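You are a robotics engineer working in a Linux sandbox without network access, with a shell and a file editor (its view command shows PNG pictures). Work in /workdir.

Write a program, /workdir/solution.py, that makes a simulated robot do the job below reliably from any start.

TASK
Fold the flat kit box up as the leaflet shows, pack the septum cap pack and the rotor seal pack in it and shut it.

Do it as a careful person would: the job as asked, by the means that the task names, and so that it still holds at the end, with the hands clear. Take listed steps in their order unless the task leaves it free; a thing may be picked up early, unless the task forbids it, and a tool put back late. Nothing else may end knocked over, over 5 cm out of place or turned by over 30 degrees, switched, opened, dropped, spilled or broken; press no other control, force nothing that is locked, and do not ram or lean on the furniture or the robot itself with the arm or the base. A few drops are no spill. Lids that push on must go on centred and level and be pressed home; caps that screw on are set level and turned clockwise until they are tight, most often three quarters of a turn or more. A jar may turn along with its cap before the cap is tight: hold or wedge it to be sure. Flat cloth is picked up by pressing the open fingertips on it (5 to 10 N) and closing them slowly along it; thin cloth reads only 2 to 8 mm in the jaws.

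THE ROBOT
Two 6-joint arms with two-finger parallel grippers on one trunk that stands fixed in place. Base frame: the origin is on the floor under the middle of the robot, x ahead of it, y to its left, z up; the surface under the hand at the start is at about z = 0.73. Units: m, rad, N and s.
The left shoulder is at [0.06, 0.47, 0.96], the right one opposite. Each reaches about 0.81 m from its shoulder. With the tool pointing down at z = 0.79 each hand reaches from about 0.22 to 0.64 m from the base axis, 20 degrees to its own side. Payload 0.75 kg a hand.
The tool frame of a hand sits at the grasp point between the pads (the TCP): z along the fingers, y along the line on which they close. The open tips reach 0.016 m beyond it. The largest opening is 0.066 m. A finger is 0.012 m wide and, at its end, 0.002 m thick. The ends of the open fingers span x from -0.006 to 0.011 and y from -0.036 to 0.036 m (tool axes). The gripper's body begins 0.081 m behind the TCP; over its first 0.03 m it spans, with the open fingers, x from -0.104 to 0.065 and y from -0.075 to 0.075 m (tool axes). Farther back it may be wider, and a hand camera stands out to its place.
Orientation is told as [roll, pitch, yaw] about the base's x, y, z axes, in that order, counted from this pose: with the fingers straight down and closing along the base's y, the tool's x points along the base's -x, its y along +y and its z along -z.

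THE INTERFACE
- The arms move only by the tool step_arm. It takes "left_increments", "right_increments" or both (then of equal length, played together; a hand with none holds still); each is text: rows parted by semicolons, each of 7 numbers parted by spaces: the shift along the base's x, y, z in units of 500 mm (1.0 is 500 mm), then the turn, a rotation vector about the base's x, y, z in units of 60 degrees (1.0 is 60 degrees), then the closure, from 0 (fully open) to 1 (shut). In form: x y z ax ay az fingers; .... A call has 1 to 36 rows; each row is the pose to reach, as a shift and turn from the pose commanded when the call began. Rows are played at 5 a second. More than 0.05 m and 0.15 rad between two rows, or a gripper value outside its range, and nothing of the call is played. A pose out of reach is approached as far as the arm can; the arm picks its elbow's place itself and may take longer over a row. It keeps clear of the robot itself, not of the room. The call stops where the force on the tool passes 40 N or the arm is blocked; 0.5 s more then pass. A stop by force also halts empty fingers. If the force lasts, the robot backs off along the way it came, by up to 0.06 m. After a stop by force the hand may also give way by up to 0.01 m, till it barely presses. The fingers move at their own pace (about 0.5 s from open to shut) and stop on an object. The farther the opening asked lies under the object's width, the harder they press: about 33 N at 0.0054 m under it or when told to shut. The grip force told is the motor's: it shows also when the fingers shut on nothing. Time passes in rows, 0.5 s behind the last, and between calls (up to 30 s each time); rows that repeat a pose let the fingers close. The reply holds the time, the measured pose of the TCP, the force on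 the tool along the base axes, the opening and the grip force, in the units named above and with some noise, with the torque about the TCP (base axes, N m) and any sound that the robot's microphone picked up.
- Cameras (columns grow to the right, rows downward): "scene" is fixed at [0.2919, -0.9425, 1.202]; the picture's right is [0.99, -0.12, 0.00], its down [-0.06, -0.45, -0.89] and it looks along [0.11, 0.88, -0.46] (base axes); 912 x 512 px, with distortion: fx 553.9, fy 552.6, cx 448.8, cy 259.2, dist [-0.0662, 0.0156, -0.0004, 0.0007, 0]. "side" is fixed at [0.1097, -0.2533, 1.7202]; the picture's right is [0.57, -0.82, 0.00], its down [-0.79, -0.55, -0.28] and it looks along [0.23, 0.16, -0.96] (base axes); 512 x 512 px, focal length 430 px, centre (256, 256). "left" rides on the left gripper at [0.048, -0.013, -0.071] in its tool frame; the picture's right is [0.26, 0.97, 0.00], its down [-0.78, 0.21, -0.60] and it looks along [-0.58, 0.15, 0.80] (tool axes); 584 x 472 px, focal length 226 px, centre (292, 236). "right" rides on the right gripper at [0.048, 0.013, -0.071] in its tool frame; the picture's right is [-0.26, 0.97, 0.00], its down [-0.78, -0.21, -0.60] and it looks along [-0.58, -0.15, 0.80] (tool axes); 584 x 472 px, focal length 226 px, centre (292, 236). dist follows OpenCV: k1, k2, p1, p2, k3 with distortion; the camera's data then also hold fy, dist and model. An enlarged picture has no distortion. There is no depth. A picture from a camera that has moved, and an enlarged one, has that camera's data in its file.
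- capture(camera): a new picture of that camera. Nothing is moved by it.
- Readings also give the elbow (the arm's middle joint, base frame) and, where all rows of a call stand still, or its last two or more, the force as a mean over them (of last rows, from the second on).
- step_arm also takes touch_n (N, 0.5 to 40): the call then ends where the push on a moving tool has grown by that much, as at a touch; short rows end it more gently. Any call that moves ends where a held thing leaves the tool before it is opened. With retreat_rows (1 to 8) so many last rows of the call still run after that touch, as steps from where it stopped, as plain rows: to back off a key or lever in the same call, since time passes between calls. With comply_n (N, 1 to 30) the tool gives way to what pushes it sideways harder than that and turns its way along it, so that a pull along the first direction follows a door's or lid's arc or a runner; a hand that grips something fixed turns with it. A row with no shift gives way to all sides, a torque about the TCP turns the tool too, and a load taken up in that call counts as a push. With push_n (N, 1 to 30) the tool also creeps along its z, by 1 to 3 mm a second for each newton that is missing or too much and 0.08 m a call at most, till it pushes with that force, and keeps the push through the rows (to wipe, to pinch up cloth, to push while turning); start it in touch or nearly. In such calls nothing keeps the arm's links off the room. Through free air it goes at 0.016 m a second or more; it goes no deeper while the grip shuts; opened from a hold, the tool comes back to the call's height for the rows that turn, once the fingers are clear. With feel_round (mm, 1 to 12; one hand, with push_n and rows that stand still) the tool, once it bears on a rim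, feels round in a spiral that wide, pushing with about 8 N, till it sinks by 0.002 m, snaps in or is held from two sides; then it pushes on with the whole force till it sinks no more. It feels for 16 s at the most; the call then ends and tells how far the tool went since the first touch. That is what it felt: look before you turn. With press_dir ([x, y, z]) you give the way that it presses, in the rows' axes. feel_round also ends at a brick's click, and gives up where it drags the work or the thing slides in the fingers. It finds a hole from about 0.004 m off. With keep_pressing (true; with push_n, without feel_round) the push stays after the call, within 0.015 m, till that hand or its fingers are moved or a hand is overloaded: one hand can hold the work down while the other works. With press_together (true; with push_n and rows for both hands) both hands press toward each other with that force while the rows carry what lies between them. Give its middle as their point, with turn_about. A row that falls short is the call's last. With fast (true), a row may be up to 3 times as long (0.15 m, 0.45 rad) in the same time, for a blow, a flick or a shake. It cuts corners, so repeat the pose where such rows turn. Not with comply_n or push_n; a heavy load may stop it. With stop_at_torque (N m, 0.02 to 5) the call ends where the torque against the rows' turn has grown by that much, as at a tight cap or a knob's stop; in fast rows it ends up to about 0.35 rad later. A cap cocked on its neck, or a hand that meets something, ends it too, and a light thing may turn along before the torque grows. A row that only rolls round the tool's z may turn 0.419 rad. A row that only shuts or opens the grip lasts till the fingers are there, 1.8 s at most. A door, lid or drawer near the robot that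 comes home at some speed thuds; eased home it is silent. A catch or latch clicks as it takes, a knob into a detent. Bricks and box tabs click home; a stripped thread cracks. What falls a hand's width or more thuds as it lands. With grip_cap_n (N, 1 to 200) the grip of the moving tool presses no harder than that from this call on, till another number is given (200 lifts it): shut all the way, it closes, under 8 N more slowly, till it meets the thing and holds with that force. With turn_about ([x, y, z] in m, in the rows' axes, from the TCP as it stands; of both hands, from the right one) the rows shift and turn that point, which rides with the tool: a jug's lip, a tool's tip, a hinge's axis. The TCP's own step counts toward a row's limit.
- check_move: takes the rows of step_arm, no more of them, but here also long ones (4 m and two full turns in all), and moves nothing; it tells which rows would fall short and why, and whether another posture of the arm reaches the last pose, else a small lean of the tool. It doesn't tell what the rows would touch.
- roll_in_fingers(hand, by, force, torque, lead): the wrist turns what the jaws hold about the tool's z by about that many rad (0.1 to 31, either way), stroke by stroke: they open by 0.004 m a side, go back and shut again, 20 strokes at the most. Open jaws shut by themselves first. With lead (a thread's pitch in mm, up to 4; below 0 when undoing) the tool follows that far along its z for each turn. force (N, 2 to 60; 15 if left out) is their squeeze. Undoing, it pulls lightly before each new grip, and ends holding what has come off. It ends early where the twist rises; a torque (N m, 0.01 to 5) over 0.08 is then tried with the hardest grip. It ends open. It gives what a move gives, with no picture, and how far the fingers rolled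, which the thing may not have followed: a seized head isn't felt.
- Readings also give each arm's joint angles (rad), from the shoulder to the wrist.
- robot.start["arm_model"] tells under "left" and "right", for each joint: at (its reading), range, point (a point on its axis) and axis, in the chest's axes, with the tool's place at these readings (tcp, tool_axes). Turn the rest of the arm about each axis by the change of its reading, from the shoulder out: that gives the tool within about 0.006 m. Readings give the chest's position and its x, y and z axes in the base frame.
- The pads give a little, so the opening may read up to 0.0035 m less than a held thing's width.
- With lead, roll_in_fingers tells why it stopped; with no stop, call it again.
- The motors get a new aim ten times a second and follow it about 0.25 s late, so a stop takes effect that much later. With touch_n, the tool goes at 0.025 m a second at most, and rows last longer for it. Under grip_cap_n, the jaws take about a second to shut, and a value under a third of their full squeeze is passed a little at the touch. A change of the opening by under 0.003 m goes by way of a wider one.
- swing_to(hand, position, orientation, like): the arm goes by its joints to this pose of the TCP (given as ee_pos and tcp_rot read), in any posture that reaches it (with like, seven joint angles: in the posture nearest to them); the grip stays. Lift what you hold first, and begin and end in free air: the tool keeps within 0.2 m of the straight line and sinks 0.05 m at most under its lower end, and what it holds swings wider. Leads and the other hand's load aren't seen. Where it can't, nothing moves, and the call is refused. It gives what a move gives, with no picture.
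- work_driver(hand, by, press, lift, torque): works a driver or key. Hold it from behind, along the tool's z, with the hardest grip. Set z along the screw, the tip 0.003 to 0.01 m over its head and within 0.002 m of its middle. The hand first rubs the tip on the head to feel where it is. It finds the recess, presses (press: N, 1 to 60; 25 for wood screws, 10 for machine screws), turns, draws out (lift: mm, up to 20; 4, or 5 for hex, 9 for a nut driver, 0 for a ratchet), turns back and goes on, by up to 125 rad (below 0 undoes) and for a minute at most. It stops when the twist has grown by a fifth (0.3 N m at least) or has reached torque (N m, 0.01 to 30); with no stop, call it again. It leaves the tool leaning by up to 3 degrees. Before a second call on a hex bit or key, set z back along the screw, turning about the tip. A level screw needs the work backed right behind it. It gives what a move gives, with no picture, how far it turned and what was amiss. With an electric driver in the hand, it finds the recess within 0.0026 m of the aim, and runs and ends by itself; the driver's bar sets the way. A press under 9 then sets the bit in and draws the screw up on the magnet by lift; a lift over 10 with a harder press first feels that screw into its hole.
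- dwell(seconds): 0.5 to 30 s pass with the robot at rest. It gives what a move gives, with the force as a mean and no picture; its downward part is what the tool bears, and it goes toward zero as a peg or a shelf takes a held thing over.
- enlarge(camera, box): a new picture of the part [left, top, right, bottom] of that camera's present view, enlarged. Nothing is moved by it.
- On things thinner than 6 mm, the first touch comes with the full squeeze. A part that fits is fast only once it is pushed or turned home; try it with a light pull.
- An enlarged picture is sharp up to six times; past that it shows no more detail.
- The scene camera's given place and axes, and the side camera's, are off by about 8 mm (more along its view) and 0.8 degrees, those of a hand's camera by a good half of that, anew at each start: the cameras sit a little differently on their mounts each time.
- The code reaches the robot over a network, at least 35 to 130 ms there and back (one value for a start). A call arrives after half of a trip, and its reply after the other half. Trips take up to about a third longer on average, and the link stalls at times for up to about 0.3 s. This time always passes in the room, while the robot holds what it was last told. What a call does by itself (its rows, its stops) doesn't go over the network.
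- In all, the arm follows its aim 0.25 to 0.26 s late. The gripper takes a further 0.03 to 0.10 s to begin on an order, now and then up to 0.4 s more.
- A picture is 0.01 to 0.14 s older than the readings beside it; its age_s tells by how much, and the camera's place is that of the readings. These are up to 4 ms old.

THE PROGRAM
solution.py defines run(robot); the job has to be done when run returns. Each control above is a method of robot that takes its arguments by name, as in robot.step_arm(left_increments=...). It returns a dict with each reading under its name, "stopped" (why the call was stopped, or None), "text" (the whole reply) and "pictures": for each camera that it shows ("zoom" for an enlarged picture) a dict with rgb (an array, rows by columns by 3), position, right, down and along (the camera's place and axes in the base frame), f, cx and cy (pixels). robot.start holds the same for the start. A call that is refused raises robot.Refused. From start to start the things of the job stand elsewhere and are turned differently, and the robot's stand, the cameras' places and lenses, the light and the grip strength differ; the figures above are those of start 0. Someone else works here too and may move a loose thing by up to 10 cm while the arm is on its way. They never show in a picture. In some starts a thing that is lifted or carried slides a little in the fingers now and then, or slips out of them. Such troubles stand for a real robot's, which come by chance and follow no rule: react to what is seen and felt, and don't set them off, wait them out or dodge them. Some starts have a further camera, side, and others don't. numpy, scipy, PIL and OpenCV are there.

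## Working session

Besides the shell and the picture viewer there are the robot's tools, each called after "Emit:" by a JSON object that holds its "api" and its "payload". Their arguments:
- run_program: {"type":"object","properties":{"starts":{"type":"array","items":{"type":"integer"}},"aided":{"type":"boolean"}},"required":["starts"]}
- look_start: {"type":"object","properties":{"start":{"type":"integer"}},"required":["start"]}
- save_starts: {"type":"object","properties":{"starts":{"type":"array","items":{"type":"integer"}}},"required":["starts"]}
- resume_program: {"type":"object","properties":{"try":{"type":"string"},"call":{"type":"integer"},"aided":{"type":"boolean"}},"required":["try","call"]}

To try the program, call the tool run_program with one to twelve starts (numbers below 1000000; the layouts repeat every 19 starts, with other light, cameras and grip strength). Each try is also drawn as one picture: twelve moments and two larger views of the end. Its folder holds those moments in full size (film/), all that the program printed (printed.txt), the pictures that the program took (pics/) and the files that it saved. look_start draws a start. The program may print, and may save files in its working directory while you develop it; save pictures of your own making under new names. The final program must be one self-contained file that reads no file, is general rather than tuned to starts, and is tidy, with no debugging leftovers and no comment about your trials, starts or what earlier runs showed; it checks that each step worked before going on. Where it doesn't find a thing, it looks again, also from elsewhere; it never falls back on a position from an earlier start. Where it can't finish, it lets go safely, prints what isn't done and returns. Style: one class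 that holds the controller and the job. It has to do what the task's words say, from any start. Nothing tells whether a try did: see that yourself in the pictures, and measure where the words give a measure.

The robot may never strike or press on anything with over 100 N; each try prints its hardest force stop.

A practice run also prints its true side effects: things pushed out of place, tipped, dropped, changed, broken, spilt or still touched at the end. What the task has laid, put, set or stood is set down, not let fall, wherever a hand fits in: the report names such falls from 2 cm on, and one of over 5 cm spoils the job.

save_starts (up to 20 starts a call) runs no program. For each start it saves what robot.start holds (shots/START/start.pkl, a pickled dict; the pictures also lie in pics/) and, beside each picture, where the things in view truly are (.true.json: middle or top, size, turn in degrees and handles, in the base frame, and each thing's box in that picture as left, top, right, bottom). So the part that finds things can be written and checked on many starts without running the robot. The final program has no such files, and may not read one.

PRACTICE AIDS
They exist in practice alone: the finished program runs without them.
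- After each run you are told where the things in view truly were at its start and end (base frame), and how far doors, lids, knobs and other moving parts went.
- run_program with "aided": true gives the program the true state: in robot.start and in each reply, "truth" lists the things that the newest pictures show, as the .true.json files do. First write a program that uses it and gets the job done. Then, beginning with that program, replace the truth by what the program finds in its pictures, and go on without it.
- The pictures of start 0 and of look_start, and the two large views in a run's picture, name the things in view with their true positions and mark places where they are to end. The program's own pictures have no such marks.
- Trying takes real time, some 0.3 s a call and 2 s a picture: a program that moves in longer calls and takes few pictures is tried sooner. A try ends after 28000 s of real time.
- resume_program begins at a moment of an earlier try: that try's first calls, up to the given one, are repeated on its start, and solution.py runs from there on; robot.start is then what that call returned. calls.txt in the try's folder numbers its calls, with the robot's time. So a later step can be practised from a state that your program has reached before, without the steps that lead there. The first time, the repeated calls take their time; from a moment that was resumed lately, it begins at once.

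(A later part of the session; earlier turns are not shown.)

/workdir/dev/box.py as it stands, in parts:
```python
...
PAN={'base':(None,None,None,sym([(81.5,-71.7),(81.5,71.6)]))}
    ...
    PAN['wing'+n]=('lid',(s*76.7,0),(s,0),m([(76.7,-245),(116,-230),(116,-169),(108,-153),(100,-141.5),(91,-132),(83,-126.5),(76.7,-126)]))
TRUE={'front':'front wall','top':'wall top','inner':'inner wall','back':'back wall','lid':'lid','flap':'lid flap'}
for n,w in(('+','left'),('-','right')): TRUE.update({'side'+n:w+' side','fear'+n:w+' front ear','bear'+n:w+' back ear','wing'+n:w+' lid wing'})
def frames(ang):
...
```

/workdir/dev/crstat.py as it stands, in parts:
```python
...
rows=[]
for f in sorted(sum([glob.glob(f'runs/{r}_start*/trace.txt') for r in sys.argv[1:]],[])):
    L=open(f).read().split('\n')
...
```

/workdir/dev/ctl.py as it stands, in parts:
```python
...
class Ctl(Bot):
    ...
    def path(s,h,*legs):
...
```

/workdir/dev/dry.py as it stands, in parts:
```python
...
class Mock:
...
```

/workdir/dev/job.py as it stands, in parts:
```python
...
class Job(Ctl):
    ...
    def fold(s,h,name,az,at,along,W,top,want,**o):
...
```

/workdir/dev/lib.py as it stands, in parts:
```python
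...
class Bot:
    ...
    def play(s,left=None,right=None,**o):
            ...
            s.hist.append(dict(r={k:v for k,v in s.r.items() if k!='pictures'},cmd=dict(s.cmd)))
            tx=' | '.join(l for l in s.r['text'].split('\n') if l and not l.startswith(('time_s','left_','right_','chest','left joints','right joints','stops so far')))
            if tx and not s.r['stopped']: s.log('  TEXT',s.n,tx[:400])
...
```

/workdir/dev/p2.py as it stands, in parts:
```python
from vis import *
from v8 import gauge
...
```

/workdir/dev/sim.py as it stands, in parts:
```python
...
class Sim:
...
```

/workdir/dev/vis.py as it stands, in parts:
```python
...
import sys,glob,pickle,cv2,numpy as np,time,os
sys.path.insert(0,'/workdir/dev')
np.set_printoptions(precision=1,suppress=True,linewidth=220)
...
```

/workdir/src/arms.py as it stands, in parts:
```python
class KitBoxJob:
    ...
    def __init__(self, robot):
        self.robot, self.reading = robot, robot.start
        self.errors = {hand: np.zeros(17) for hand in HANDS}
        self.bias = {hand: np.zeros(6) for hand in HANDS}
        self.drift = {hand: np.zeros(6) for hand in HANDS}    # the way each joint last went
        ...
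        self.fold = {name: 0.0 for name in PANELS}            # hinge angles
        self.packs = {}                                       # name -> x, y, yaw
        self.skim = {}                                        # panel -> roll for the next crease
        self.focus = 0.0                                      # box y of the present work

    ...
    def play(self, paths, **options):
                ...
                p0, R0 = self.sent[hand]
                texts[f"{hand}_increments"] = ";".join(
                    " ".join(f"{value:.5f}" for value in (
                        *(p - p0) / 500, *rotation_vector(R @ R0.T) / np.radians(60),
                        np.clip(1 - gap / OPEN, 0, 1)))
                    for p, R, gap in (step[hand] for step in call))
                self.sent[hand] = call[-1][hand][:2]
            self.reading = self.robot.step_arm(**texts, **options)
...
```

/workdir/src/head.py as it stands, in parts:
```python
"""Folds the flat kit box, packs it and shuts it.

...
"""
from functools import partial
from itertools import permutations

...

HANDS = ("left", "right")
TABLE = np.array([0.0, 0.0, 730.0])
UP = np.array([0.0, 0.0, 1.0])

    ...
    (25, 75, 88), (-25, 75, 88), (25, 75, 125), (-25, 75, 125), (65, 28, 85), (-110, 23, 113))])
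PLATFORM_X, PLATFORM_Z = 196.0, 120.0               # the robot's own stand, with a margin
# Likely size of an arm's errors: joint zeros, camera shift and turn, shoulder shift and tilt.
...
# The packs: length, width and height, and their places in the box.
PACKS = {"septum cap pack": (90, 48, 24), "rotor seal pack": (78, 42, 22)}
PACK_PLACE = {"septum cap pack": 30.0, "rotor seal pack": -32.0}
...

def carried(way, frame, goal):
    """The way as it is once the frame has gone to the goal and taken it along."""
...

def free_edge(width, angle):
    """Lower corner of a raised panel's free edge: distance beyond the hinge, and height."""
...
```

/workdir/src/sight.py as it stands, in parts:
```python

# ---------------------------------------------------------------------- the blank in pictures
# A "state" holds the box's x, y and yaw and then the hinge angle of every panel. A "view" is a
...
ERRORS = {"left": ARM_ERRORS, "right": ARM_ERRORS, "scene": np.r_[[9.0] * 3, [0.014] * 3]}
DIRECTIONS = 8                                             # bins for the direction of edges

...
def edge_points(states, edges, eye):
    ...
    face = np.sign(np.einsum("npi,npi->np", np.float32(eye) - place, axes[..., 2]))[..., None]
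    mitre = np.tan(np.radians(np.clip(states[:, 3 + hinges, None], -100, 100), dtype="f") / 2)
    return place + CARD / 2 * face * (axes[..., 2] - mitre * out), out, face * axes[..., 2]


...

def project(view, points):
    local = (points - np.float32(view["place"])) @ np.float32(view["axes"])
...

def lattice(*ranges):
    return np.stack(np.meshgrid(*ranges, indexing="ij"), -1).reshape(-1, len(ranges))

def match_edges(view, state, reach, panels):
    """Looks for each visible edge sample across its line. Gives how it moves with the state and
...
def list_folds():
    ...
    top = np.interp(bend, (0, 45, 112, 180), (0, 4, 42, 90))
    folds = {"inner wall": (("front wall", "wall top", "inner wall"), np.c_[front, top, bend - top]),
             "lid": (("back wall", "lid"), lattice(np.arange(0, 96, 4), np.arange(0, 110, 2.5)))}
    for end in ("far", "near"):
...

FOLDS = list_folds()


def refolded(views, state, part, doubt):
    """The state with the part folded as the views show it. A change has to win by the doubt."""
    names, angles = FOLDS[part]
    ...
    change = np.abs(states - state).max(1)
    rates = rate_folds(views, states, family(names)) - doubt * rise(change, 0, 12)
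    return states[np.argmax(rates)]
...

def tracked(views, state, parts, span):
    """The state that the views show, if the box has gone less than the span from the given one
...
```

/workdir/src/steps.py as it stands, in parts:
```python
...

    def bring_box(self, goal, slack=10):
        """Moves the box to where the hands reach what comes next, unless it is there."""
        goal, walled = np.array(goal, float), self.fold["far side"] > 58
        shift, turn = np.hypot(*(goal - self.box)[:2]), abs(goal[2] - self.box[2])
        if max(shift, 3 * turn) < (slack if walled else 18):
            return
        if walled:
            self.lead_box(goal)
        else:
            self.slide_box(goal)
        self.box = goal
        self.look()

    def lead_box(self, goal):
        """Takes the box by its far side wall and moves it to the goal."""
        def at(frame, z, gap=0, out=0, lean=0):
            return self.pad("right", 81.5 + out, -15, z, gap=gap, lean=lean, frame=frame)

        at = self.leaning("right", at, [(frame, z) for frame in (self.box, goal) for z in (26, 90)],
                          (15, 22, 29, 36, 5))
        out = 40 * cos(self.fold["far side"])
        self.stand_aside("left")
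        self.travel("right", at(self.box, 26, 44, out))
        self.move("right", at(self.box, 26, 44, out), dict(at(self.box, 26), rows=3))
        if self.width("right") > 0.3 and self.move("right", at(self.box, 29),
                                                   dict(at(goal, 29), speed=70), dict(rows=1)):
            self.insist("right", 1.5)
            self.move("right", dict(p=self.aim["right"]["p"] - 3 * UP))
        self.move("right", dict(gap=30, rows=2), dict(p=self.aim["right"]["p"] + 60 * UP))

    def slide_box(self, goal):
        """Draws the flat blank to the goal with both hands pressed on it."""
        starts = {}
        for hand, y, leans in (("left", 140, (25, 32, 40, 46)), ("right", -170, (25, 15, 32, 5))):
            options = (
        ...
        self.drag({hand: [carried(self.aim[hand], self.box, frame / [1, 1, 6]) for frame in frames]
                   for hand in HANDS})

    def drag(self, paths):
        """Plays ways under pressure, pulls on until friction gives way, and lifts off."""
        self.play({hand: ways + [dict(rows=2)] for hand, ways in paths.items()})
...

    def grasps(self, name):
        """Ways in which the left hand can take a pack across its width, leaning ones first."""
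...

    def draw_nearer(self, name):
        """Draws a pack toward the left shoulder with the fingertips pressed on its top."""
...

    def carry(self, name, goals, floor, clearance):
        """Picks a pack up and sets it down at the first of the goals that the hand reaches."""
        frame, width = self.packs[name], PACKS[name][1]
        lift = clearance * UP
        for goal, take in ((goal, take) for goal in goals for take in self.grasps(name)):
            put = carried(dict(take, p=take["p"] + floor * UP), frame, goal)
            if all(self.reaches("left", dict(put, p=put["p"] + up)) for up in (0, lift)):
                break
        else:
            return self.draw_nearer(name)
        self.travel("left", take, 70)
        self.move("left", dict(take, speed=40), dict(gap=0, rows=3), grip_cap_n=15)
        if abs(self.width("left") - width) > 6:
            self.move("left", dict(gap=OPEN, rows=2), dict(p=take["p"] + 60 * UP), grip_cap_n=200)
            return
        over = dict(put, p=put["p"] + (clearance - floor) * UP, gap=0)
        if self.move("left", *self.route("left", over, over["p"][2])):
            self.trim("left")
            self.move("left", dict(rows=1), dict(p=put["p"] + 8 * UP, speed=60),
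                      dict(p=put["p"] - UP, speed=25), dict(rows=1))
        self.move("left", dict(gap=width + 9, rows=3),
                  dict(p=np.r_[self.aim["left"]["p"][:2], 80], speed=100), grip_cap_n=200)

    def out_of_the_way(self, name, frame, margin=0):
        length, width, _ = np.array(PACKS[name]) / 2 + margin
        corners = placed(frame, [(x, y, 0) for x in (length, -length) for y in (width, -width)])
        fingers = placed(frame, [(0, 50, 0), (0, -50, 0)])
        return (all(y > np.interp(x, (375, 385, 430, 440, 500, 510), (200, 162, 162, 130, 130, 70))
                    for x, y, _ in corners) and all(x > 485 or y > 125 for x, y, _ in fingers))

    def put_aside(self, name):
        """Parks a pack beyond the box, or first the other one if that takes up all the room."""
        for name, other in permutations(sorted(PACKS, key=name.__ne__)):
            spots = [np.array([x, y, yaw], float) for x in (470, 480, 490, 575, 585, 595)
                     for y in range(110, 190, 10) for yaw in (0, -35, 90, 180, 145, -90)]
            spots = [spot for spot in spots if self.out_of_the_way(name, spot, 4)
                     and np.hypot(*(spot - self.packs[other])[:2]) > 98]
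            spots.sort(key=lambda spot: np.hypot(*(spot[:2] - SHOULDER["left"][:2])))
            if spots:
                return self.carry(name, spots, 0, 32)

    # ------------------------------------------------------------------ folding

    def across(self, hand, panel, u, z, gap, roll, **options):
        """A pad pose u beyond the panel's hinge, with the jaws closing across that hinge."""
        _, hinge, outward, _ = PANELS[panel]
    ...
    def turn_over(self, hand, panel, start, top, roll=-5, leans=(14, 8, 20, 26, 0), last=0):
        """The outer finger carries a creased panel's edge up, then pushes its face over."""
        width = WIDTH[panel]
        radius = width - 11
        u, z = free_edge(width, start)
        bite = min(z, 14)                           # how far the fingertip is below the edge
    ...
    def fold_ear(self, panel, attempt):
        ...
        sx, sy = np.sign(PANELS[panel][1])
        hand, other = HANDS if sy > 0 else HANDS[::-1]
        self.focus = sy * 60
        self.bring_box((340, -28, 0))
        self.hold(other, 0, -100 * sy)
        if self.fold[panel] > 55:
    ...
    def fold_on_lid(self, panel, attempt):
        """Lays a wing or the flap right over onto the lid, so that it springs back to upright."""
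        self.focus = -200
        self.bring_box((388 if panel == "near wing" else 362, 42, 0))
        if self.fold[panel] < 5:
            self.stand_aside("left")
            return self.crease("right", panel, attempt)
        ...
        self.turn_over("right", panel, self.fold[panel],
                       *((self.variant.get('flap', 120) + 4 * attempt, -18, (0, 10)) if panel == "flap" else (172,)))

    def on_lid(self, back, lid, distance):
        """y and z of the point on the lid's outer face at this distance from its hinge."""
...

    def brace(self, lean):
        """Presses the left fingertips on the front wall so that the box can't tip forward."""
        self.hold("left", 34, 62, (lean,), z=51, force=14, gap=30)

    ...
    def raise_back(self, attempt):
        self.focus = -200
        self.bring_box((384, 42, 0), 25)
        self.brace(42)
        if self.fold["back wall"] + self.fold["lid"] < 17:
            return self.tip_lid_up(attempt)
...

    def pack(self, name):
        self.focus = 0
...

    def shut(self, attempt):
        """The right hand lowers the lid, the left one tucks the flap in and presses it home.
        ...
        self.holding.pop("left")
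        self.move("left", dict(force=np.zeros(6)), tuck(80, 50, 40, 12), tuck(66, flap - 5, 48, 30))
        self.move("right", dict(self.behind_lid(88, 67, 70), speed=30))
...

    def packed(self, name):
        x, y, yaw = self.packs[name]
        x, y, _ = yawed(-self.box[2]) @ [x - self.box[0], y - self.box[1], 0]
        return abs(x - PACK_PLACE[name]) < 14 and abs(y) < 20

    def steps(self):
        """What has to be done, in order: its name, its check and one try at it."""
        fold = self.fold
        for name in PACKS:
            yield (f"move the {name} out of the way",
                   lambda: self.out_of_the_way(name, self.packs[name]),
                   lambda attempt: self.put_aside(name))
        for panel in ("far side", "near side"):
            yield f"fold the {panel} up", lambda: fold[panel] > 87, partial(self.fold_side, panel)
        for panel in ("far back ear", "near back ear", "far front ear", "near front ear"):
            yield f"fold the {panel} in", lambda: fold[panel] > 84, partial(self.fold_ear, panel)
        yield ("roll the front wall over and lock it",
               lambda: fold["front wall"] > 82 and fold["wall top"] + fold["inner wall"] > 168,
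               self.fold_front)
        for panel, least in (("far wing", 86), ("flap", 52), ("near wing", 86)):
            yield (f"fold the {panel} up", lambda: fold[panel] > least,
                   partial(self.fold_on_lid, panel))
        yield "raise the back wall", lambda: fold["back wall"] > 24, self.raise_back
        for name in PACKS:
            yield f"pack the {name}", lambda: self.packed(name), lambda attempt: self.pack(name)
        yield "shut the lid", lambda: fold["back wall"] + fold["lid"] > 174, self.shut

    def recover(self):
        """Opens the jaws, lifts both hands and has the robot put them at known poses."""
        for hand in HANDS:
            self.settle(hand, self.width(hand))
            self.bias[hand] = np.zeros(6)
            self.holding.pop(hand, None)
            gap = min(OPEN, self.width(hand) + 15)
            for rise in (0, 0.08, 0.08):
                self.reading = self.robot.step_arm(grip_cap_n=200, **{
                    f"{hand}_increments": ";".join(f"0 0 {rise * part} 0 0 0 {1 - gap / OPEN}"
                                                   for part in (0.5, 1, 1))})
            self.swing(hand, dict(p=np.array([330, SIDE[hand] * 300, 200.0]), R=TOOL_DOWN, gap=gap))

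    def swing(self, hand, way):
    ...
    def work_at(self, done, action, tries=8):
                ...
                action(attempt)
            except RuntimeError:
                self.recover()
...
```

```bash
cd /workdir && mkdir -p old && cp -r src old/src_061 && cp dev/aid.py old/aid_061.py && cat > src/looks.py <<'E'

    # ------------------------------------------------------------------ looking

    def views(self, cameras, whole=False):
        """New pictures with their cameras' poses. The scene camera's shows the box's
        surroundings or, if asked, the whole table."""
        views = []
        for camera in cameras:
            if camera in HANDS:
                reply = self.robot.capture(camera=camera)
            else:
                reply = self.robot.enlarge(camera=camera, box=self.framing(whole))
            self.reading = {**self.reading, **reply}
            picture = reply["pictures"][camera if camera in HANDS else "zoom"]
            view, mount, joints = read_picture(picture), given_pose(picture), None
            if view:
                if camera in HANDS:
                    (p, R), joints = self.tcp(camera), self.joints(camera)
                    mount = dict(place=R.T @ (mount["place"] - p) - TIP, axes=R.T @ mount["axes"])
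                view.update(camera=camera, mount=mount, joints=joints, slack=PLAY[camera])
                views.append(dict(view, **camera_pose(view, self.errors[camera])))
        return views

    def framing(self, whole):
        """The part of the scene camera's picture that holds the box."""
        picture = self.robot.start["pictures"]["scene"]
        size = np.array(picture["rgb"].shape[1::-1])
        if whole:
            return [0, 0, *size.tolist()]
        view = dict(given_pose(picture), f=picture["f"], centre=[picture["cx"], picture["cy"]])
        room = [*lattice((-150, 170), (-310, 230), (0, 60)), (0, -150, 190)]
        uv = project(view, placed(self.box, room))
        first = np.clip(uv.min(0), 0, size - 20)
        return [*first.tolist(), *np.clip(uv.max(0), first + 20, size).tolist()]

    def survey(self, attempt):
        """Finds the blank, and on it the errors of both arms and all cameras."""
        self.errors = {camera: 0 * size for camera, size in ERRORS.items()}
        for hand in HANDS if attempt else ():
            self.swing(hand, np.array([270 + 60 * (attempt % 3), 140 * SIDE[hand] - 50, 260]))
        self.box = find_blank(self.views(ERRORS, whole=True))
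        for hand in HANDS:
            self.swing(hand, REST[hand])
        sightings = []
        self.sight("scene", sightings)
        for hand in HANDS[::-1]:
            for way in self.viewpoints(hand):
                self.move(hand, *self.route(hand, way, 55))
                self.sight(hand, sightings)
            self.move(hand, *self.route(hand, dict(p=REST[hand], R=TOOL_DOWN, gap=OPEN), 90))
        cameras, box = [seen["camera"] for seen in sightings], self.box
        if "scene" in cameras and min(map(cameras.count, HANDS)) >= 5:
            self.look()
            self.calibrated = np.abs(self.box - box).max() < 3

    def viewpoints(self, hand):
        """Ways from which the hand's camera sees the flat blank with the wrist turned widely."""
        side = SIDE[hand]
        for x, y, z, lean, azimuth, roll in (
            (0, 0, 150, 10, 50, 0), (-30, 0, 110, 15, 0, 60), (40, 20, 90, 25, 60, 120),
            (20, -50, 80, 25, 130, 70), (-40, -10, 70, 20, 90, -20), (60, -20, 70, 30, 80, -60),
            (-60, 0, 60, 10, 20, 30), (30, 0, 60, 30, 20, 80),
        ):
            p = placed(self.box, [x, 20 + side * (90 - y), z])
            R = (yawed(-side * azimuth) @ about_y(-np.radians(lean))
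                 @ yawed(side * (azimuth - roll)) @ TOOL_DOWN)
            for _ in range(30):
                if p[0] > 255 and self.reaches(hand, dict(p=p, R=R)):
                    yield dict(p=p, R=R, gap=OPEN)
                    break
                back = (SHOULDER[hand] - p) * [1, 1, 0]
                distance = np.linalg.norm(back)
                p = p + (10 * back / distance if distance > 480 else [8, 0, 4])

    def sight(self, camera, sightings):
        """Adds a camera's sighting of the flat blank, and calibrates anew."""
        count = sum(seen["camera"] == camera for seen in sightings)
        slack = ROUGH / (1 + count) ** 1.5 if camera in HANDS else np.repeat([30, 0.03], 3)
        for view in self.views([camera]):
            if seen := sighting(dict(view, slack=slack), self.box):
                sightings.append(seen)
                aims = {hand: self.solve(hand, self.aim[hand]) for hand in HANDS}
                self.box, self.errors = calibrated(sightings, self.box, self.errors)
                for hand, q in aims.items():
                    self.aim[hand]["p"], self.aim[hand]["R"] = forward(hand, q, self.errors[hand])

    def overlook(self):
        """Views of the box from the scene camera and from the hands that aren't holding it.
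        The front wall and the lid are also viewed along their hinges."""
        if self.part == "lid":
            self.holding.clear()
        ys = {"left": max(self.focus, 90 if self.holding else 60),
              "right": min(self.focus, -40 if self.holding else -20)}
        if self.fold["back wall"] + self.fold["lid"] > 12:
            ys["right"] = -200
        free = [hand for hand in HANDS if hand not in self.holding]
        if free:
            self.play({hand: self.route(hand, self.hover(hand, ys[hand]), 90) for hand in free})
        views = self.views(free + ["scene"])
        hand, y = {"inner wall": ("left", 110), "lid": ("right", -140)}.get(self.part, (None, 0))
        if hand in free:
            way = self.reachable(hand, (
                [self.pad(hand, x, y + SIDE[hand] * back, 200, 90, OPEN, lean=20)]
                for back in (0, 40, 80, 120) for x in (-110, -80, -50)))[0]
            self.move(hand, *self.route(hand, way, 200))
            views += self.views([hand])
            self.move(hand, *self.route(hand, self.hover(hand, ys[hand]), 200))
        return views

    def look(self):
        """Finds how the box now lies and is folded, and notices packs that have been moved."""
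        parts = [self.part] if self.part else []
        for attempt in range(4):
            views = self.overlook()
            known = np.r_[self.box, list(self.fold.values())]
            state, fit = tracked(views, known, parts)
            if fit < 0.55 or fit < self.fit - 0.12:
                others = [tracked(views, relocated(views, known, parts), parts),
                          tracked(views, state, self.folded + parts)]
                state, fit = max([(state, fit + 0.03)] + others, key=lambda item: item[1])
            if fit > 0.4:
                self.box, self.fit = state[:3], fit
                self.fold.update(zip(NAMES, state[3:]))
                if np.abs(state - known)[:2].max() < 45:
                    break
            else:
                self.holding.clear()
                self.focus = (0, -120, 100, 0)[attempt]
        else:
            raise RuntimeError("the box is not seen")
        for name in self.loose:
            fit, pose, _ = find_pack(views, name)
            if fit > 0.6:
                self.packs[name] = pose

    def see_pack(self, name):
        """Whether the left hand's camera has the pack in full view; notes how it lies."""
        fit, pose, tipped = find_pack(self.views(["left"]), name)
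        if fit > 0.3:
            self.packs[name], self.tipped[name] = pose, tipped
        return fit > 0.55

    def locate(self, name):
        """Finds a pack exactly from just above it; if it isn't there, looks over the table."""
        for outlook in (None, (330, 230), (470, 180), (300, 60), (420, 330), (450, 20)):
            if outlook:
                way = dict(p=np.r_[outlook, 210.0], R=TOOL_DOWN, gap=OPEN)
                self.move("left", *self.route("left", way, 210))
                _, self.packs[name], _ = find_pack(self.views(["left", "scene"], whole=True), name)
            for _ in range(3):
                spot = self.packs.get(name)
                if spot is None:
                    break
                self.move("left", *self.route("left", self.over_pack(name), 90))
                clear = self.see_pack(name)
                if np.abs(self.packs[name] - spot)[:2].max() < 20:
                    if clear:
                        return
                    break
        raise RuntimeError(f"the {name} is not seen")

    def over_pack(self, name):
        """The way from which the left hand's camera looks down on a pack."""
        spot = self.packs[name][:2]
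        away = spot - SHOULDER["left"][:2]
        frame = [*spot, np.degrees(np.arctan2(away[1], away[0])) + 90]
        return self.reachable("left", (
            [self.pad("left", 0, back, 100, gap=OPEN, lean=lean, frame=frame)]
            for back in (15, 45, -15, 75) for lean in (15, 25, 5, 35, 45)))[0]
E
python - <<'E'
import re
p='/workdir/src/sight.py'; s=open(p).read()
s=s.replace('''DIRECTIONS = 8 ''','''PLAY = {"left": np.repeat([1, 0.004], 3), "right": np.repeat([1, 0.004], 3),
        "scene": np.repeat([0.7, 0.0007], 3)}              # a camera's slack after calibration
DIRECTIONS = 8 ''')
s=s.replace('''def project(view, points):''','''def given_pose(picture):
    return dict(place=np.array(picture["position"]) * 1000 - TABLE,
                axes=np.column_stack([picture[way] for way in ("right", "down", "along")]))


def project(view, points):''')
s=s.replace('''    mitre = np.tan(np.radians(np.clip(states[:, 3 + hinges, None], -100, 100), dtype="f") / 2)
''','''    mitre = np.tan(np.radians(np.clip(states[:, 3 + hinges, None], -100, 100), dtype="f") / 2)
    mitre *= np.where(mitre * face < 0, np.float32(0.4), 1)        # outer corners are rounded
''')
i=s.index('def tracked(')
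s=s[:i]+'''def unmoved(parts):
    """Numbers of the panels that stay where they are when these parts are folded."""
    moved = family(name for part in parts for name in FOLDS[part][0])
    return [i for i in range(len(NAMES)) if i not in moved]


def relocated(views, state, parts, span=130, step=10):
    """The state with the box where the views show it, up to the span away."""
    views = [edge_maps(view, placed(state, [0, -30, 0]), 0.67 * step) for view in views]
    steps, turns = np.arange(-span, span + 1, step), np.arange(-span / 4, span / 4 + 1, step / 2)
    shifts = lattice(turns, steps, steps)[:, [1, 2, 0]]
    rates = [rate_poses(views, state, some, unmoved(parts)) for some in np.split(shifts, len(turns))]
    return state + np.r_[shifts[np.argmax(rates)], 0 * state[3:]]


def tracked(views, state, parts):
    """The state that the views show, if the box lies about as in the given one and these parts
    may have been folded anew; and how well it fits."""
    state = relocated(views, state, parts, 24, 6)
    square = []
    if "inner wall" not in parts and state[HINGE["wall top"]] > 75:     # the front is locked
        square = [HINGE[name] for name in LOCKED]
    slack = np.r_[6, 6, 3, 1e-3, np.ones(len(NAMES) - 1)]
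    state[square], slack[square] = 89.7, 1e-3
    state, changes, _ = refine(views, state, slack, (6, 4, 2.5), unmoved(parts))
    mapped = [nudged(edge_maps(view, placed(state, [0, -30, 0]), 1.6), change)
              for view, change in zip(views, changes)]
    for part in parts:
        state = refolded(mapped, state, part)
    slack[4:] = 1.5
    slack[[HINGE[name] for part in parts for name in FOLDS[part][0]]] = 5
    slack[square] = 1e-3
    state, _, _ = refine(views, state, slack, (3, 2.5, 2))
    return state, fit_share(mapped, state)
'''
s=s.replace('def refolded(views, state, part, doubt):','def refolded(views, state, part):').replace(' A change has to win by the doubt.',' A change has to win clearly.').replace('- doubt * rise(change','- rise(change')
s=s.replace('''FOLDS = list_folds()
''','''FOLDS = list_folds()
LOCKED = ("front wall", "wall top", "inner wall", "far side", "near side", "far front ear",
          "near front ear")                                # these stand square once the tabs are in
''')
open(p,'w').write(s)

p='/workdir/src/head.py'; s=open(p).read()
s=s.replace('''PLATFORM_X,''','''REST = {hand: np.array([330.0, 300.0 * SIDE[hand], 220.0]) for hand in HANDS}
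PLATFORM_X,''',1)
open(p,'w').write(s)

p='/workdir/src/arms.py'; s=open(p).read()
s=s.replace('''        self.errors = {hand: np.zeros(17) for hand in HANDS}
''','''        self.errors = {camera: 0 * size for camera, size in ERRORS.items()}
        self.calibrated = False
''')
s=s.replace('''        self.packs = {}                                       # name -> x, y, yaw
''','''        self.fit = 0.0                                        # how well they fitted the pictures
        self.packs = {}                                       # name -> x, y, yaw
        self.tipped = {}                                      # name -> whether it is on its side
        self.loose = []                                       # packs that are parked on the table
        self.part, self.folded = None, []                     # the part in work, and those done
        self.turns = Counter()                                # panel -> times turned over
''')
s+='''
    def swing(self, hand, spot):
        """Has the robot take the hand, pointing down, to a spot in free air."""
        way = dict(p=spot, R=TOOL_DOWN, gap=self.aim[hand]["gap"], force=np.zeros(6))
        p, R = forward(hand, self.solve(hand, way))
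        self.reading = self.robot.swing_to(
            hand=hand, position=list((p - R @ TIP + TABLE) / 1000),
            orientation=list(Rotation.from_matrix(R @ TOOL_DOWN).as_euler("xyz")))
        self.sent[hand], self.aim[hand] = (p - R @ TIP, R), way

    def withdraw(self):
        """Opens the jaws, draws both hands back and up and puts them at rest."""
        self.holding.clear()
        for hand in sorted(HANDS, key=self.load, reverse=True):
            gap = min(OPEN, self.width(hand) + 15)
            for shift in (np.zeros(3), -50 * self.tcp(hand)[1][:, 2], 90 * UP):
                rows = [[*shift * part / 500, 0, 0, 0, 1 - gap / OPEN] for part in (0.5, 1, 1)]
                self.reading = self.robot.step_arm(grip_cap_n=200,
                                                   **{f"{hand}_increments": as_text(rows)})
        for hand in HANDS:
            self.bias[hand] = np.zeros(6)
            self.settle(hand, self.width(hand))
            self.swing(hand, REST[hand])
'''
s=s.replace('''                texts[f"{hand}_increments"] = ";".join(
                    " ".join(f"{value:.5f}" for value in (
                        *(p - p0) / 500, *rotation_vector(R @ R0.T) / np.radians(60),
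                        np.clip(1 - gap / OPEN, 0, 1)))
                    for p, R, gap in (step[hand] for step in call))
''','''                texts[f"{hand}_increments"] = as_text(
                    [*(p - p0) / 500, *rotation_vector(R @ R0.T) / np.radians(60),
                     np.clip(1 - gap / OPEN, 0, 1)] for p, R, gap in (step[hand] for step in call))
''')
open(p,'w').write(s)
p='/workdir/src/head.py'; s=open(p).read()
s=s.replace('from functools import partial','from collections import Counter\nfrom functools import partial')
s=s.replace('''def free_edge(''','''def as_text(rows):
    return ";".join(" ".join(f"{value:.5f}" for value in row) for row in rows)


def free_edge(''')
open(p,'w').write(s)
E
grep -n "swing_to\|capture" runs/060_start18/calls.txt | head -5; sed -n 1,12p runs/060_start18/calls.txt | cut -c1-200
```

```text
1:1 1.4 s swing_to
2:2 3.0 s swing_to
4:4 5.3 s capture
6:6 8.2 s capture
8:8 12.7 s capture
1 1.4 s swing_to
2 3.0 s swing_to
3 5.1 s step_arm
4 5.3 s capture
5 8.1 s step_arm
6 8.2 s capture
7 12.6 s step_arm
8 12.7 s capture
9 15.6 s step_arm
10 15.7 s capture
11 19.9 s step_arm
12 20.2 s capture
```

```bash
cd /workdir && python - <<'E'
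p='/workdir/src/steps.py'; s=open(p).read()
def cut(a,b,new):
    global s
    i=s.index(a); j=s.index(b,i) if b else len(s); s=s[:i]+new+s[j:]
def rep(a,b):
    global s
    assert s.count(a)==1,a
    s=s.replace(a,b)
s='\n'+s
cut('    def bring_box','    def slide_box','''    def bring_box(self, goal, slack=10):
        """Moves the box to where the hands reach what comes next, unless it is there."""
        goal, walled = np.array(goal, float), self.fold["far side"] > 58
        shift, turn = np.hypot(*(goal - self.box)[:2]), abs(goal[2] - self.box[2])
        if max(shift, 3 * turn) > (slack if walled else 18):
            self.box = self.lead_box(goal) if walled else self.slide_box(goal)
            self.look(sideways=False)
        for name in self.loose:
            if not self.out_of_the_way(name, self.packs[name], -8):
                self.put_aside(name)

    def lead_box(self, goal):
        """Takes the box by its far side wall and moves it to the goal, or half of the way."""
        def at(frame, z, gap=0, out=0):
            return self.pad(hand, 81.5 + out, 15 * SIDE[hand], z, gap=gap, lean=lean, frame=frame)

        hands = ["left"] if self.lid_slope() > 12 else ["right", "left"]
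        for end, hand, lean in product((goal, (goal + self.box) / 2), hands, (15, 22, 29, 36, 5)):
            if all(self.reaches(hand, at(frame, z)) for frame in (self.box, end) for z in (26, 90)):
                break
        else:
            raise RuntimeError("out of reach")
        out = 40 * cos(self.fold["far side"])
        self.stand_aside(OTHER[hand])
        self.travel(hand, at(self.box, 26, 44, out))
        self.move(hand, at(self.box, 26, 44, out), dict(at(self.box, 26), rows=3))
        if self.width(hand) > 0.3 and self.move(hand, at(self.box, 29),
                                                dict(at(end, 29), speed=70), dict(rows=1)):
            self.insist(hand, 1.5)
            self.move(hand, dict(p=self.aim[hand]["p"] - 3 * UP))
        self.move(hand, dict(gap=30, rows=2), dict(p=self.aim[hand]["p"] + 60 * UP))
        return end

''')
rep('''                   for hand in HANDS})

    def drag''','''                   for hand in HANDS})
        return goal

    def drag''')
cut('    def grasps','    def draw_nearer','''    def taken_up(self, points, name):
        """Whether the box or the other pack takes up any of these points of the table."""
        points = np.array(points)
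        for other in set(self.packs) - {name}:
            if (np.abs(within(self.packs[other], points)) < PACKS[other][:2] / 2).all(1).any():
                return True
        x, y = np.abs(within(self.box, points)).T
        return self.fold["far side"] > 58 and (np.abs(np.maximum(x - 81.5, y - 70)) < 7).any()

    def grasps(self, name):
        """Ways in which the left hand can take a pack across its width, with room for the fingers."""
        frame = self.packs[name]
        for gap, along in product((OPEN, PACKS[name][1] + 10), (0, 20, -20)):
            if self.taken_up(placed(frame, lattice(
                    along + np.array([-8, 8]), np.ravel(np.outer((1, -1), gap / 2 + np.array([0, 7]))), [0])), name):
                continue
            for lean, half_turn in product((15, 22, 5), (0, 180)):
                R = yawed(frame[2] + half_turn) @ about_y(-np.radians(lean)) @ TOOL_DOWN
                way = dict(p=placed(frame, [along, 0, 6]), R=R, gap=gap)
                if all(self.reaches("left", raised(way, z)) for z in (0, 70)):
                    yield way

    def lay_flat(self, name):
        """Pushes a pack over that has come to lie on its side."""
        frame = self.packs[name]
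        sign = np.sign(within(frame, [self.box])[0, 1])
        at = self.leaning("left", partial(self.pad, "left", 0, azimuth=90, frame=frame),
                          [(28 * sign, 38), (-20 * sign, 38), (28 * sign, 90)], (10, 20, 30, 0))
        self.travel("left", at(28 * sign, 38))
        self.move("left", at(-20 * sign, 38, speed=40), at(-20 * sign, 90))

''')
cut('    def carry','    def out_of_the_way','''    def carry(self, name, goals, floor, clearance):
        """Picks a pack up and sets it down at the first of the goals that the hand reaches."""
        if self.tipped[name]:
            return self.lay_flat(name)
        frame, width = self.packs[name], PACKS[name][1]
        for goal, take in product(goals, self.grasps(name)):
            put = carried(raised(take, floor), frame, goal)
            if all(self.reaches("left", raised(put, z)) for z in (0, clearance)):
                break
        else:
            return self.draw_nearer(name)
        self.travel("left", raised(take, 45), 70)
        self.move("left", dict(raised(take, 10), speed=70), dict(take, speed=30))
        if self.miss("left")[2] < 7:
            self.move("left", dict(gap=0, rows=3), grip_cap_n=15)
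        if abs(self.width("left") - width) < 6:
            if self.set_down(put, clearance - floor):
                self.packs[name] = goal
            elif self.width("left") > width - 6:
                self.set_down(take, clearance)
        self.move("left", dict(gap=max(width + 9, self.width("left")), rows=3),
                  dict(p=np.r_[self.aim["left"]["p"][:2], 80], speed=100), grip_cap_n=200)

    def set_down(self, way, lift):
        """Takes the pack in the left hand over to the way and down. False if it didn't get there."""
        over = dict(raised(way, lift), gap=0)
        try:
            if not self.move("left", *self.route("left", over, over["p"][2])):
                return False
            self.trim("left")
            self.move("left", dict(rows=1), dict(p=way["p"] + 8 * UP, speed=60),
                      dict(p=way["p"] - UP, speed=25), dict(rows=1))
        except RuntimeError:
            return False
        return self.tip("left")[0][2] < way["p"][2] + 7

''')
cut('    def out_of_the_way','    # ------------------------------------------------------------------ folding','''    def out_of_the_way(self, name, frame, margin=0):
        """Whether a pack there is clear of all the places to which the box will be brought."""
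        fingers = placed(frame, [(0, 50 + margin, 0), (0, -50 - margin, 0)])
        return (all(y > np.interp(x, (375, 385, 430, 440, 500, 510), (200, 162, 162, 130, 130, 70))
                    for x, y, _ in footprint(name, frame, margin))
                and all(x > 485 or y > 125 for x, y, _ in fingers))

    def put_aside(self, name):
        """Parks a pack beyond the box, or first the other one if that takes up all the room."""
        for name, other in permutations(sorted(PACKS, key=name.__ne__)):
            spots = [spot for spot in lattice((470, 480, 490, 575, 585, 595), range(110, 190, 10),
                                              (0.0, -35, 90, 180, 145, -90))
                     if self.out_of_the_way(name, spot, 4)
                     and np.hypot(*(spot - self.packs[other])[:2]) > 98
                     and (self.folded or panel_at(within(self.box, footprint(name, spot, 6))).max() < 0)]
            if spots:
                spots.sort(key=lambda spot: np.hypot(*(spot - SHOULDER["left"])[:2]))
                self.locate(name)
                self.carry(name, spots, 0, 32)
                return self.locate(name)

''')
rep('''        width = WIDTH[panel]
        radius = width - 11''','''        width = WIDTH[panel]
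        self.turns[panel] += 1
        radius = width - 11''')
rep("self.variant.get('flap', 120) + 4 * attempt","120 + 4 * self.turns[panel]")
rep('''        hand, other = HANDS if sy > 0 else HANDS[::-1]
''','''        hand = "left" if sy > 0 else "right"
''')
rep("self.hold(other, 0, -100 * sy)","self.hold(OTHER[hand], 0, -100 * sy)")
rep('''        self.focus = -200
        self.bring_box((384, 42, 0), 25)
        self.brace(42)
        if self.fold["back wall"] + self.fold["lid"] < 17:''','''        self.focus = -200
        self.bring_box((384, 42, 0), 25)
        self.brace()
        if self.lid_slope() < 17:''')
rep("    def brace(self, lean):","    def brace(self):"); rep("(lean,), z=51","(42,), z=51")
rep('''    def on_lid(''','''    def lid_slope(self):
        return self.fold["back wall"] + self.fold["lid"]

    def on_lid(''')
cut('    def pack(self','    def shut','''    def pack(self, name, attempt):
        self.focus = 0
        self.loose = [other for other in self.loose if other != name]
        x, y, _ = placed(self.box, [PACK_PLACE[name], 0, 0])
        self.locate(name)
        self.carry(name, [np.array([x, y, self.box[2] + yaw]) for yaw in (-90, 90)], CARD, 62)
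        self.locate(name)

''')
rep('''        self.brace(42)
        self.sweep_lid([(90''','''        self.bring_box((384, 42, 0), 25)
        self.brace()
        self.sweep_lid([(90''')
rep('''        self.move("left", dict(force=np.zeros(6)), tuck(80, 50, 40, 12), tuck(66, flap - 5, 48, 30))''',
'''        self.move("left", dict(force=np.zeros(6)), dict(p=self.aim["left"]["p"] + 10 * UP, rows=2),
                  tuck(80, 50, 40, 12), tuck(66, flap - 5, 48, 30))''')
cut('    def packed',None,'''    def packed(self, name):
        """Whether a pack lies flat in the box, the first one leaving room for the second."""
        x, y = within(self.box, footprint(name, self.packs[name])).T
        return (not self.tipped[name] and np.abs(y).max() < 75 and x.max() < 85
                and x.min() > (-7 if PACK_PLACE[name] > 0 else -85))

    def steps(self):
        """What has to be done, in order: its name, the part that it folds, its check and one try
        at it."""
        fold = self.fold
        for side in ("far side", "near side"):
            yield (f"fold the {side} up", side, lambda: self.turns[side] > 1 and fold[side] > 85,
                   partial(self.fold_side, side))
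        for ear in ("far back ear", "near back ear", "far front ear", "near front ear"):
            yield f"fold the {ear} in", ear, lambda: fold[ear] > 79, partial(self.fold_ear, ear)
        yield ("roll the front wall over and lock it", "inner wall",
               lambda: fold["front wall"] > 80 and fold["wall top"] + fold["inner wall"] > 160,
               self.fold_front)
        for panel, least in (("far wing", 80), ("flap", 52), ("near wing", 80)):
            yield (f"fold the {panel} up", panel, lambda: fold[panel] > least,
                   partial(self.fold_on_lid, panel))
        yield "raise the back wall", "lid", lambda: fold["back wall"] > 24, self.raise_back
        for name in PACKS:
            yield f"pack the {name}", None, partial(self.packed, name), partial(self.pack, name)
        yield "shut the lid", "lid", lambda: self.lid_slope() > 174, self.shut

    def attempt(self, action, *arguments):
        """Does the action; if that goes wrong, says why and takes the hands back."""
        try:
            action(*arguments)
            return True
        except (RuntimeError, self.robot.Refused) as trouble:
            print(f"Interrupted: {trouble}")
            self.withdraw()
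            return False

    def prepare(self):
        """Finds the blank and the packs, and clears the table for the work."""
        if not any(self.attempt(self.survey, n) and self.calibrated for n in range(4)):
            return False
        if not all(any(self.attempt(self.locate, name) for _ in range(2)) for name in PACKS):
            return False
        self.loose = list(PACKS)
        for _ in range(6):
            for name in PACKS:
                if not self.out_of_the_way(name, self.packs[name]):
                    self.attempt(self.put_aside, name)
        return self.attempt(self.look)

    def achieve(self, part, done, action):
        """Tries the action and looks, until the step is seen to be done."""
        self.part = part
        for attempt in range(10):
            if done():
                break
            self.attempt(action, attempt)
            if not (self.attempt(self.look) or self.attempt(self.look)):
                return False
        self.folded += [part] * (part is not None)
        return done()

    def do(self):
        steps = self.steps()
        undone = [] if self.prepare() else ["find the flat box and both packs"]
        for name, *step in steps:
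            if undone or not self.achieve(*step):
                undone.append(name)
        self.withdraw()
        print("Not done: " + "; ".join(undone) if undone else "The box is folded, packed and shut.")


def run(robot):
    KitBoxJob(robot).do()
''')
open(p,'w').write(s)

p='/workdir/src/head.py'; s=open(p).read()
rep('from itertools import permutations','from itertools import permutations, product')
rep('HANDS = ("left", "right")\n','HANDS = ("left", "right")\nOTHER = {"left": "right", "right": "left"}\n')
rep('PACKS = {"septum cap pack": (90, 48, 24), "rotor seal pack": (78, 42, 22)}','PACKS = {"septum cap pack": np.array([90, 48, 24]), "rotor seal pack": np.array([78, 42, 22])}')
rep('def carried(','''def within(frame, points):
    """x and y of points of the world, in a frame on the table."""
    return (np.asarray(points)[..., :2] - frame[:2]) @ yawed(frame[2])[:2, :2]


def lattice(*ranges):
    return np.stack(np.meshgrid(*ranges, indexing="ij"), -1).reshape(-1, len(ranges))


def footprint(name, frame, margin=0):
    """The corners of a pack that lies at the frame."""
    return placed(frame, lattice((-1, 1), (-1, 1), [0]) * (PACKS[name] / 2 + margin))


def raised(way, height):
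    return dict(way, p=way["p"] + height * UP)


def carried(''')
open(p,'w').write(s)
p='/workdir/src/sight.py'; s=open(p).read()
cut('def lattice','def match_edges','')
open(p,'w').write(s)
p='/workdir/src/looks.py'; s=open(p).read()
rep('''        if self.fold["back wall"] + self.fold["lid"] > 12:''','''        if self.lid_slope() > 12:''')
rep('def overlook(self):','def overlook(self, sideways):'); rep('        if hand in free:','        if sideways and hand in free:')
rep('def look(self):','def look(self, sideways=True):'); rep('self.overlook()','self.overlook(sideways)')
rep('''        parts = [self.part] if self.part else []
''','''        parts = [self.part] if self.part and (sideways or self.part not in CHAINS) else []
''')
rep('''{"inner wall": ("left", 110), "lid": ("right", -140)}.get''','CHAINS.get')
open(p,'w').write(s)
p='/workdir/src/sight.py'; s=open(p).read()
rep('FOLDS = list_folds()\n','''FOLDS = list_folds()
CHAINS = {"inner wall": ("left", 110), "lid": ("right", -140)}     # who views them, and at which y
''')
open(p,'w').write(s)
E
cat > dev/aid.py <<'E'
# development harness: the real job class, plus logs (against the truth, if given) and recorded pictures
import numpy as np,pickle,cv2,traceback,os,sys,time
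sys.path.insert(0,'/workdir/dev')
np.set_printoptions(precision=1,suppress=True,linewidth=200)
SRC='/workdir/src'
def load(parts=('head','sight','packs','arms','looks','steps')):
    g={}; exec(compile(''.join(open(f'{SRC}/{p}.py').read() for p in parts),'core','exec'),g); return g
CORE=load(); globals().update({k:v for k,v in CORE.items() if k[:2]!='__' and k!='run'})
import box as OB
TN={n:n.replace('far','left').replace('near','right').replace('wing','lid wing').replace('flap','lid flap') for n in PANELS if n!='floor'}
OLD={n:k for n,t in TN.items() for k,v in OB.TRUE.items() if v==t}
PIV=dict(front=(0,71.6),top=(0,119.8),inner=(0,126.3),back=(0,-71.7),lid=(0,-119.5),side=(81.5,0),bear=(106.2,-68.2),fear=(106.2,68.2),wing=(76.8,-186.4),flap=(0,-252.4))
SHORT={n:''.join(w[0] for w in n.split()) for n in PANELS}; SHORT.update({'flap':'flap','lid':'lid','front wall':'front','back wall':'back','wall top':'top','inner wall':'in'})
def truth_pose(N):
    A={OLD[n]:N[t]['now'] for n,t in TN.items() if t in N}; F=OB.frames(A); a=[]; b=[]
    for k,v in OB.TRUE.items():
        ch=[]; p=OB.PAN[k][0]
        while p!='base': ch.append(p); p=OB.PAN[p][0]
        if v in N and all(c in A for c in ch):
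            p=PIV[k.strip('+-')]; a.append(complex(*(F[k]@[p[0]*(-1 if k[-1]=='-' else 1),p[1],1.5,1])[:2])); b.append(complex(*N[v]['pivot'][:2])*1000)
    t=N['flat kit box']; a=np.array(a+[0]); b=np.array(b+[complex(*t['centre'][:2])*1000])
    r=np.sum((b-b.mean())*np.conj(a-a.mean()))+1e4*np.exp(1j*np.radians(t['yaw']-180)); r/=abs(r); o=b.mean()-r*a.mean()
    return np.array([o.real,o.imag,np.degrees(np.angle(r))])
def gauge(st,pose,true): return np.r_[placed(true,np.r_[within(pose,st),0])[:2],st[2]+true[2]-pose[2]]
class Spy:
    def __init__(s,rb,job): s._rb=rb; s._job=job; s.start=rb.start; s.Refused=rb.Refused
    def __getattr__(s,k):
        f=getattr(s._rb,k)
        def g(**kw): r=f(**kw); s._job.heard(k,kw,r); return r
        return g
class Logged(KitBoxJob):
    def __init__(s,robot):
        s.T={}; s.n=0; s.shown={}; s.logf=open('log.txt','a'); s.tracef=open('trace.txt','w'); s.tag='survey'; s.t=0; s.fresh={}; s.batch=[]; s.G=None; s.note(robot.start); s.hard=0
        super().__init__(Spy(robot,s))
    def log(s,*a): print(*a,file=s.logf,flush=True); print('#',*a,file=s.tracef,flush=True)
    def note(s,r):
        for t in r.get('truth') or []:
            k=t['name'].replace('flat kit box ','')
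            s.T[k]=t
            if r.get('pictures'): s.fresh[k]=t
    def angles(s,T=None): T=T or s.T; return {n:T[t]['now'] for n,t in TN.items() if t in T}
    def changed(s,key,A,lim=1.5):
        P=s.shown.setdefault(key,{}); C={k:v for k,v in A.items() if abs(v-P.get(k,0))>lim}; P.update(C); return C
    def heard(s,k,kw,r):
        s.n+=1; s.note(r); s.t=r.get('time_s',s.t)
        if r.get('pictures'): s.pic=list(r['pictures'].values())[0]
        tx=' | '.join(l for l in r.get('text','').split('\n') if l and not l.startswith(('time_s','left_','right_','chest','left joints','right joints','stops so far')))
        if tx and k not in('capture','enlarge') and 'limit at' not in tx: s.log('   TEXT',s.n,tx[:130])
    def play(s,paths,**o):
        who=[f.name for f in traceback.extract_stack() if f.filename=='core' and f.name not in('move','play','attempt','<lambda>')][-2:]
        try: return super().play(paths,**o)
        finally:
            R=yawed(s.box[2]); t=s.T.get('flat kit box'); L=f"{s.n} {'/'.join(who)}"
            for h in paths: L+=f" {h[0]} at{(R.T@(s.aim[h]['p']-[*s.box[:2],0])).round().astype(int)} e{(R.T@s.miss(h)).round().astype(int)} dR{np.degrees(R.T@rotation_vector(s.tip(h)[1]@s.aim[h]['R'].T)).round(1)} F{np.linalg.norm(s.reading[h+'_contact_force']):.0f} w{s.width(h):.1f}/{s.aim[h]['gap']:.1f} g{s.grip(h):.0f}"
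            if t and s.G: L+=f" box{within(s.box,gauge(np.array(t['centre'])*1000,*s.G[::-1])).round().astype(int)}"+(f" tilt{t['tilt']}" if t['tilt'] else '')
            X=' '.join(f'{SHORT[k]}={v:.0f}' for k,v in s.changed('trace',s.angles()).items())
            print(L.replace('[ ','[').replace('  ',' '),X,file=s.tracef,flush=True)
    def views(s,cameras,whole=False):
        V=[]
        for c in cameras:
            for v in super().views([c],whole):
                V.append(v); s.batch.append(dict({k:x for k,x in v.items() if k not in('tone','kinds')},jpg=cv2.imencode('.jpg',s.pic['rgb'],[cv2.IMWRITE_JPEG_QUALITY,96,cv2.IMWRITE_JPEG_SAMPLING_FACTOR,cv2.IMWRITE_JPEG_SAMPLING_FACTOR_444])[1]))
        return V
    def state(s): return np.r_[s.box,list(s.fold.values())]
    def keep(s,tag,before=None):
        true=None
        if 'flat kit box' in s.fresh and s.G: A=s.angles(s.fresh); true=np.r_[gauge(truth_pose(s.fresh),*s.G[::-1]),[A.get(n,np.nan) for n in NAMES]]
        os.makedirs('looks',exist_ok=True)
        pickle.dump(dict(tag=tag,n=s.n,views=s.batch,before=before,state=s.state(),true=true,T=dict(s.fresh),G=s.G,packs=dict(s.packs),part=s.part,folded=list(s.folded),errors=dict(s.errors),fit=s.fit),open(f'looks/{s.n:04d}.pkl','wb')); s.batch=[]; s.fresh={}
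        return true
    def look(s,sideways=True):
        if s.batch: s.keep('misc')
        s.fresh={}; before=s.state(); c=time.process_time()
        try: super().look(sideways)
        finally:
            if not s.G and 'flat kit box' in s.fresh: s.G=(before[:3].copy(),truth_pose(s.fresh))
            nv=len(s.batch); true=s.keep(s.tag,before); st=s.state(); C=s.changed('look',s.fold,3.5); L=' '.join(f'{SHORT[k]}={v:.0f}' for k,v in C.items())
            if true is not None:
                e=st-true; bad=' '.join(f'{n}{e[i]:+.0f}' for i,n in enumerate(['x','y','yaw']+[SHORT[n] for n in NAMES]) if abs(e[i])>(3 if i<3 else 6))
                if bad: L+=f' (ERR {bad})'
            s.log(f'{s.n} t={s.t:.0f} {s.tag}: {L} q{s.fit*100:.0f}'+(f' v{nv}' if nv>4 else ''),s.box.round(),f'{time.process_time()-c:.1f}s')
    def locate(s,name):
        s.fresh={}
        try: super().locate(name)
        finally:
            t=s.fresh.get(name); p=s.packs.get(name); L=f'   PACK {name[:3]} {None if p is None else p.round().astype(int)}'+' TIPPED'*s.tipped.get(name,0)+(f' v{len(s.batch)}' if len(s.batch)>1 else '')
            if t and s.G and p is not None:
                e=gauge(p,*s.G)-[*np.array(t['centre'][:2])*1000,t['yaw']]; e[2]=wrapped(e[2],180)
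                if np.abs(e).max()>3: L+=f' ERR{e.round()}'
            s.log(L); s.keep('locate')
    def withdraw(s):
        if sys.exc_info()[0]: s.log("   FAIL",s.n,traceback.format_exc().strip().split('\n')[-1].replace('RuntimeError: ','').replace('the force on the tool passed its limit at','').replace('stopped in ','')[:34],'/'.join([f.name for f in traceback.extract_tb(sys.exc_info()[2]) if f.name not in('move','play','attempt')][-3:]))
        super().withdraw()
    def steps(s):
        for name,*x in super().steps():
            s.tag=name.replace('fold the ','').replace('roll the front wall over and lock it','front'); yield name,*x
    def achieve(s,part,done,action):
        pickle.dump({k:v for k,v in s.__dict__.items() if k not in('robot','logf','tracef','reading','pic','batch')},open(f'state_{s.n:04d}.pkl','wb'))
        r=super().achieve(part,done,action)
        if not r: s.log('NOT DONE',s.tag)
        elif 'shut' in s.tag: s.log('ALL DONE')
        return r
E
cat > solution.py <<'E'
import sys
sys.path.insert(0,'/workdir/dev')
from aid import *
def run(robot):
    Logged(robot).do()
E
cp solution.py dev/launcher.py
cat > dev/logs.py <<'E'
# compact view of a run's logs: one line a step
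import sys,glob,re
for d in sorted(glob.glob(f'/workdir/runs/{sys.argv[1]}'+('' if '_' in sys.argv[1] else '_start*'))):
    out=[]; tag=None
    for l in open(d+'/log.txt'):
        l=l.strip(); m=re.match(r'(\d+) t=(\d+) (.*?): (.*?) ?\[(.*)\]',l)
        if m:
            if m[3]!=tag: tag=m[3]; out.append(f'\n {m[1]} {tag[:14]}:')
            out.append(' '+m[4].strip()+' |')
        else: out.append(' <'+re.sub(r'\s+',' ',l)[:80]+'>')
    print('==',d.split('/')[-1],''.join(out))
E
python -m pyflakes --version; cat src/head.py src/sight.py src/packs.py src/arms.py src/looks.py src/steps.py > tmp/all.py; python -c "
import sys; sys.path.insert(0,'dev'); import aid; print('ok')"; cp dev/vis.py dev/vis0.py; sed -i 's/from vis import/from vis0 import/' dev/v8.py dev/p2.py; sed -i 's/st,q,sd=tracked(V,st,parts_of(L\[.tag.\]),24)/sd=0; st,q=tracked(V,st,parts_of(L["tag"]))/' dev/v8.py; OMP_NUM_THREADS=1 python dev/v8.py 9 060_start18
```

```text
ok
060_start18:459 raise the back q0.63 back=8-8.4 nw=90+7.1
060_start18:469 raise the back q0.57 back=37+4.8 lid=26-6.2 fbe=90-3.8
060_start18:510 shut the lid q0.78 flap=87-21.7
060_start18 39 0.88s
python3.13: No module named pyflakes
```

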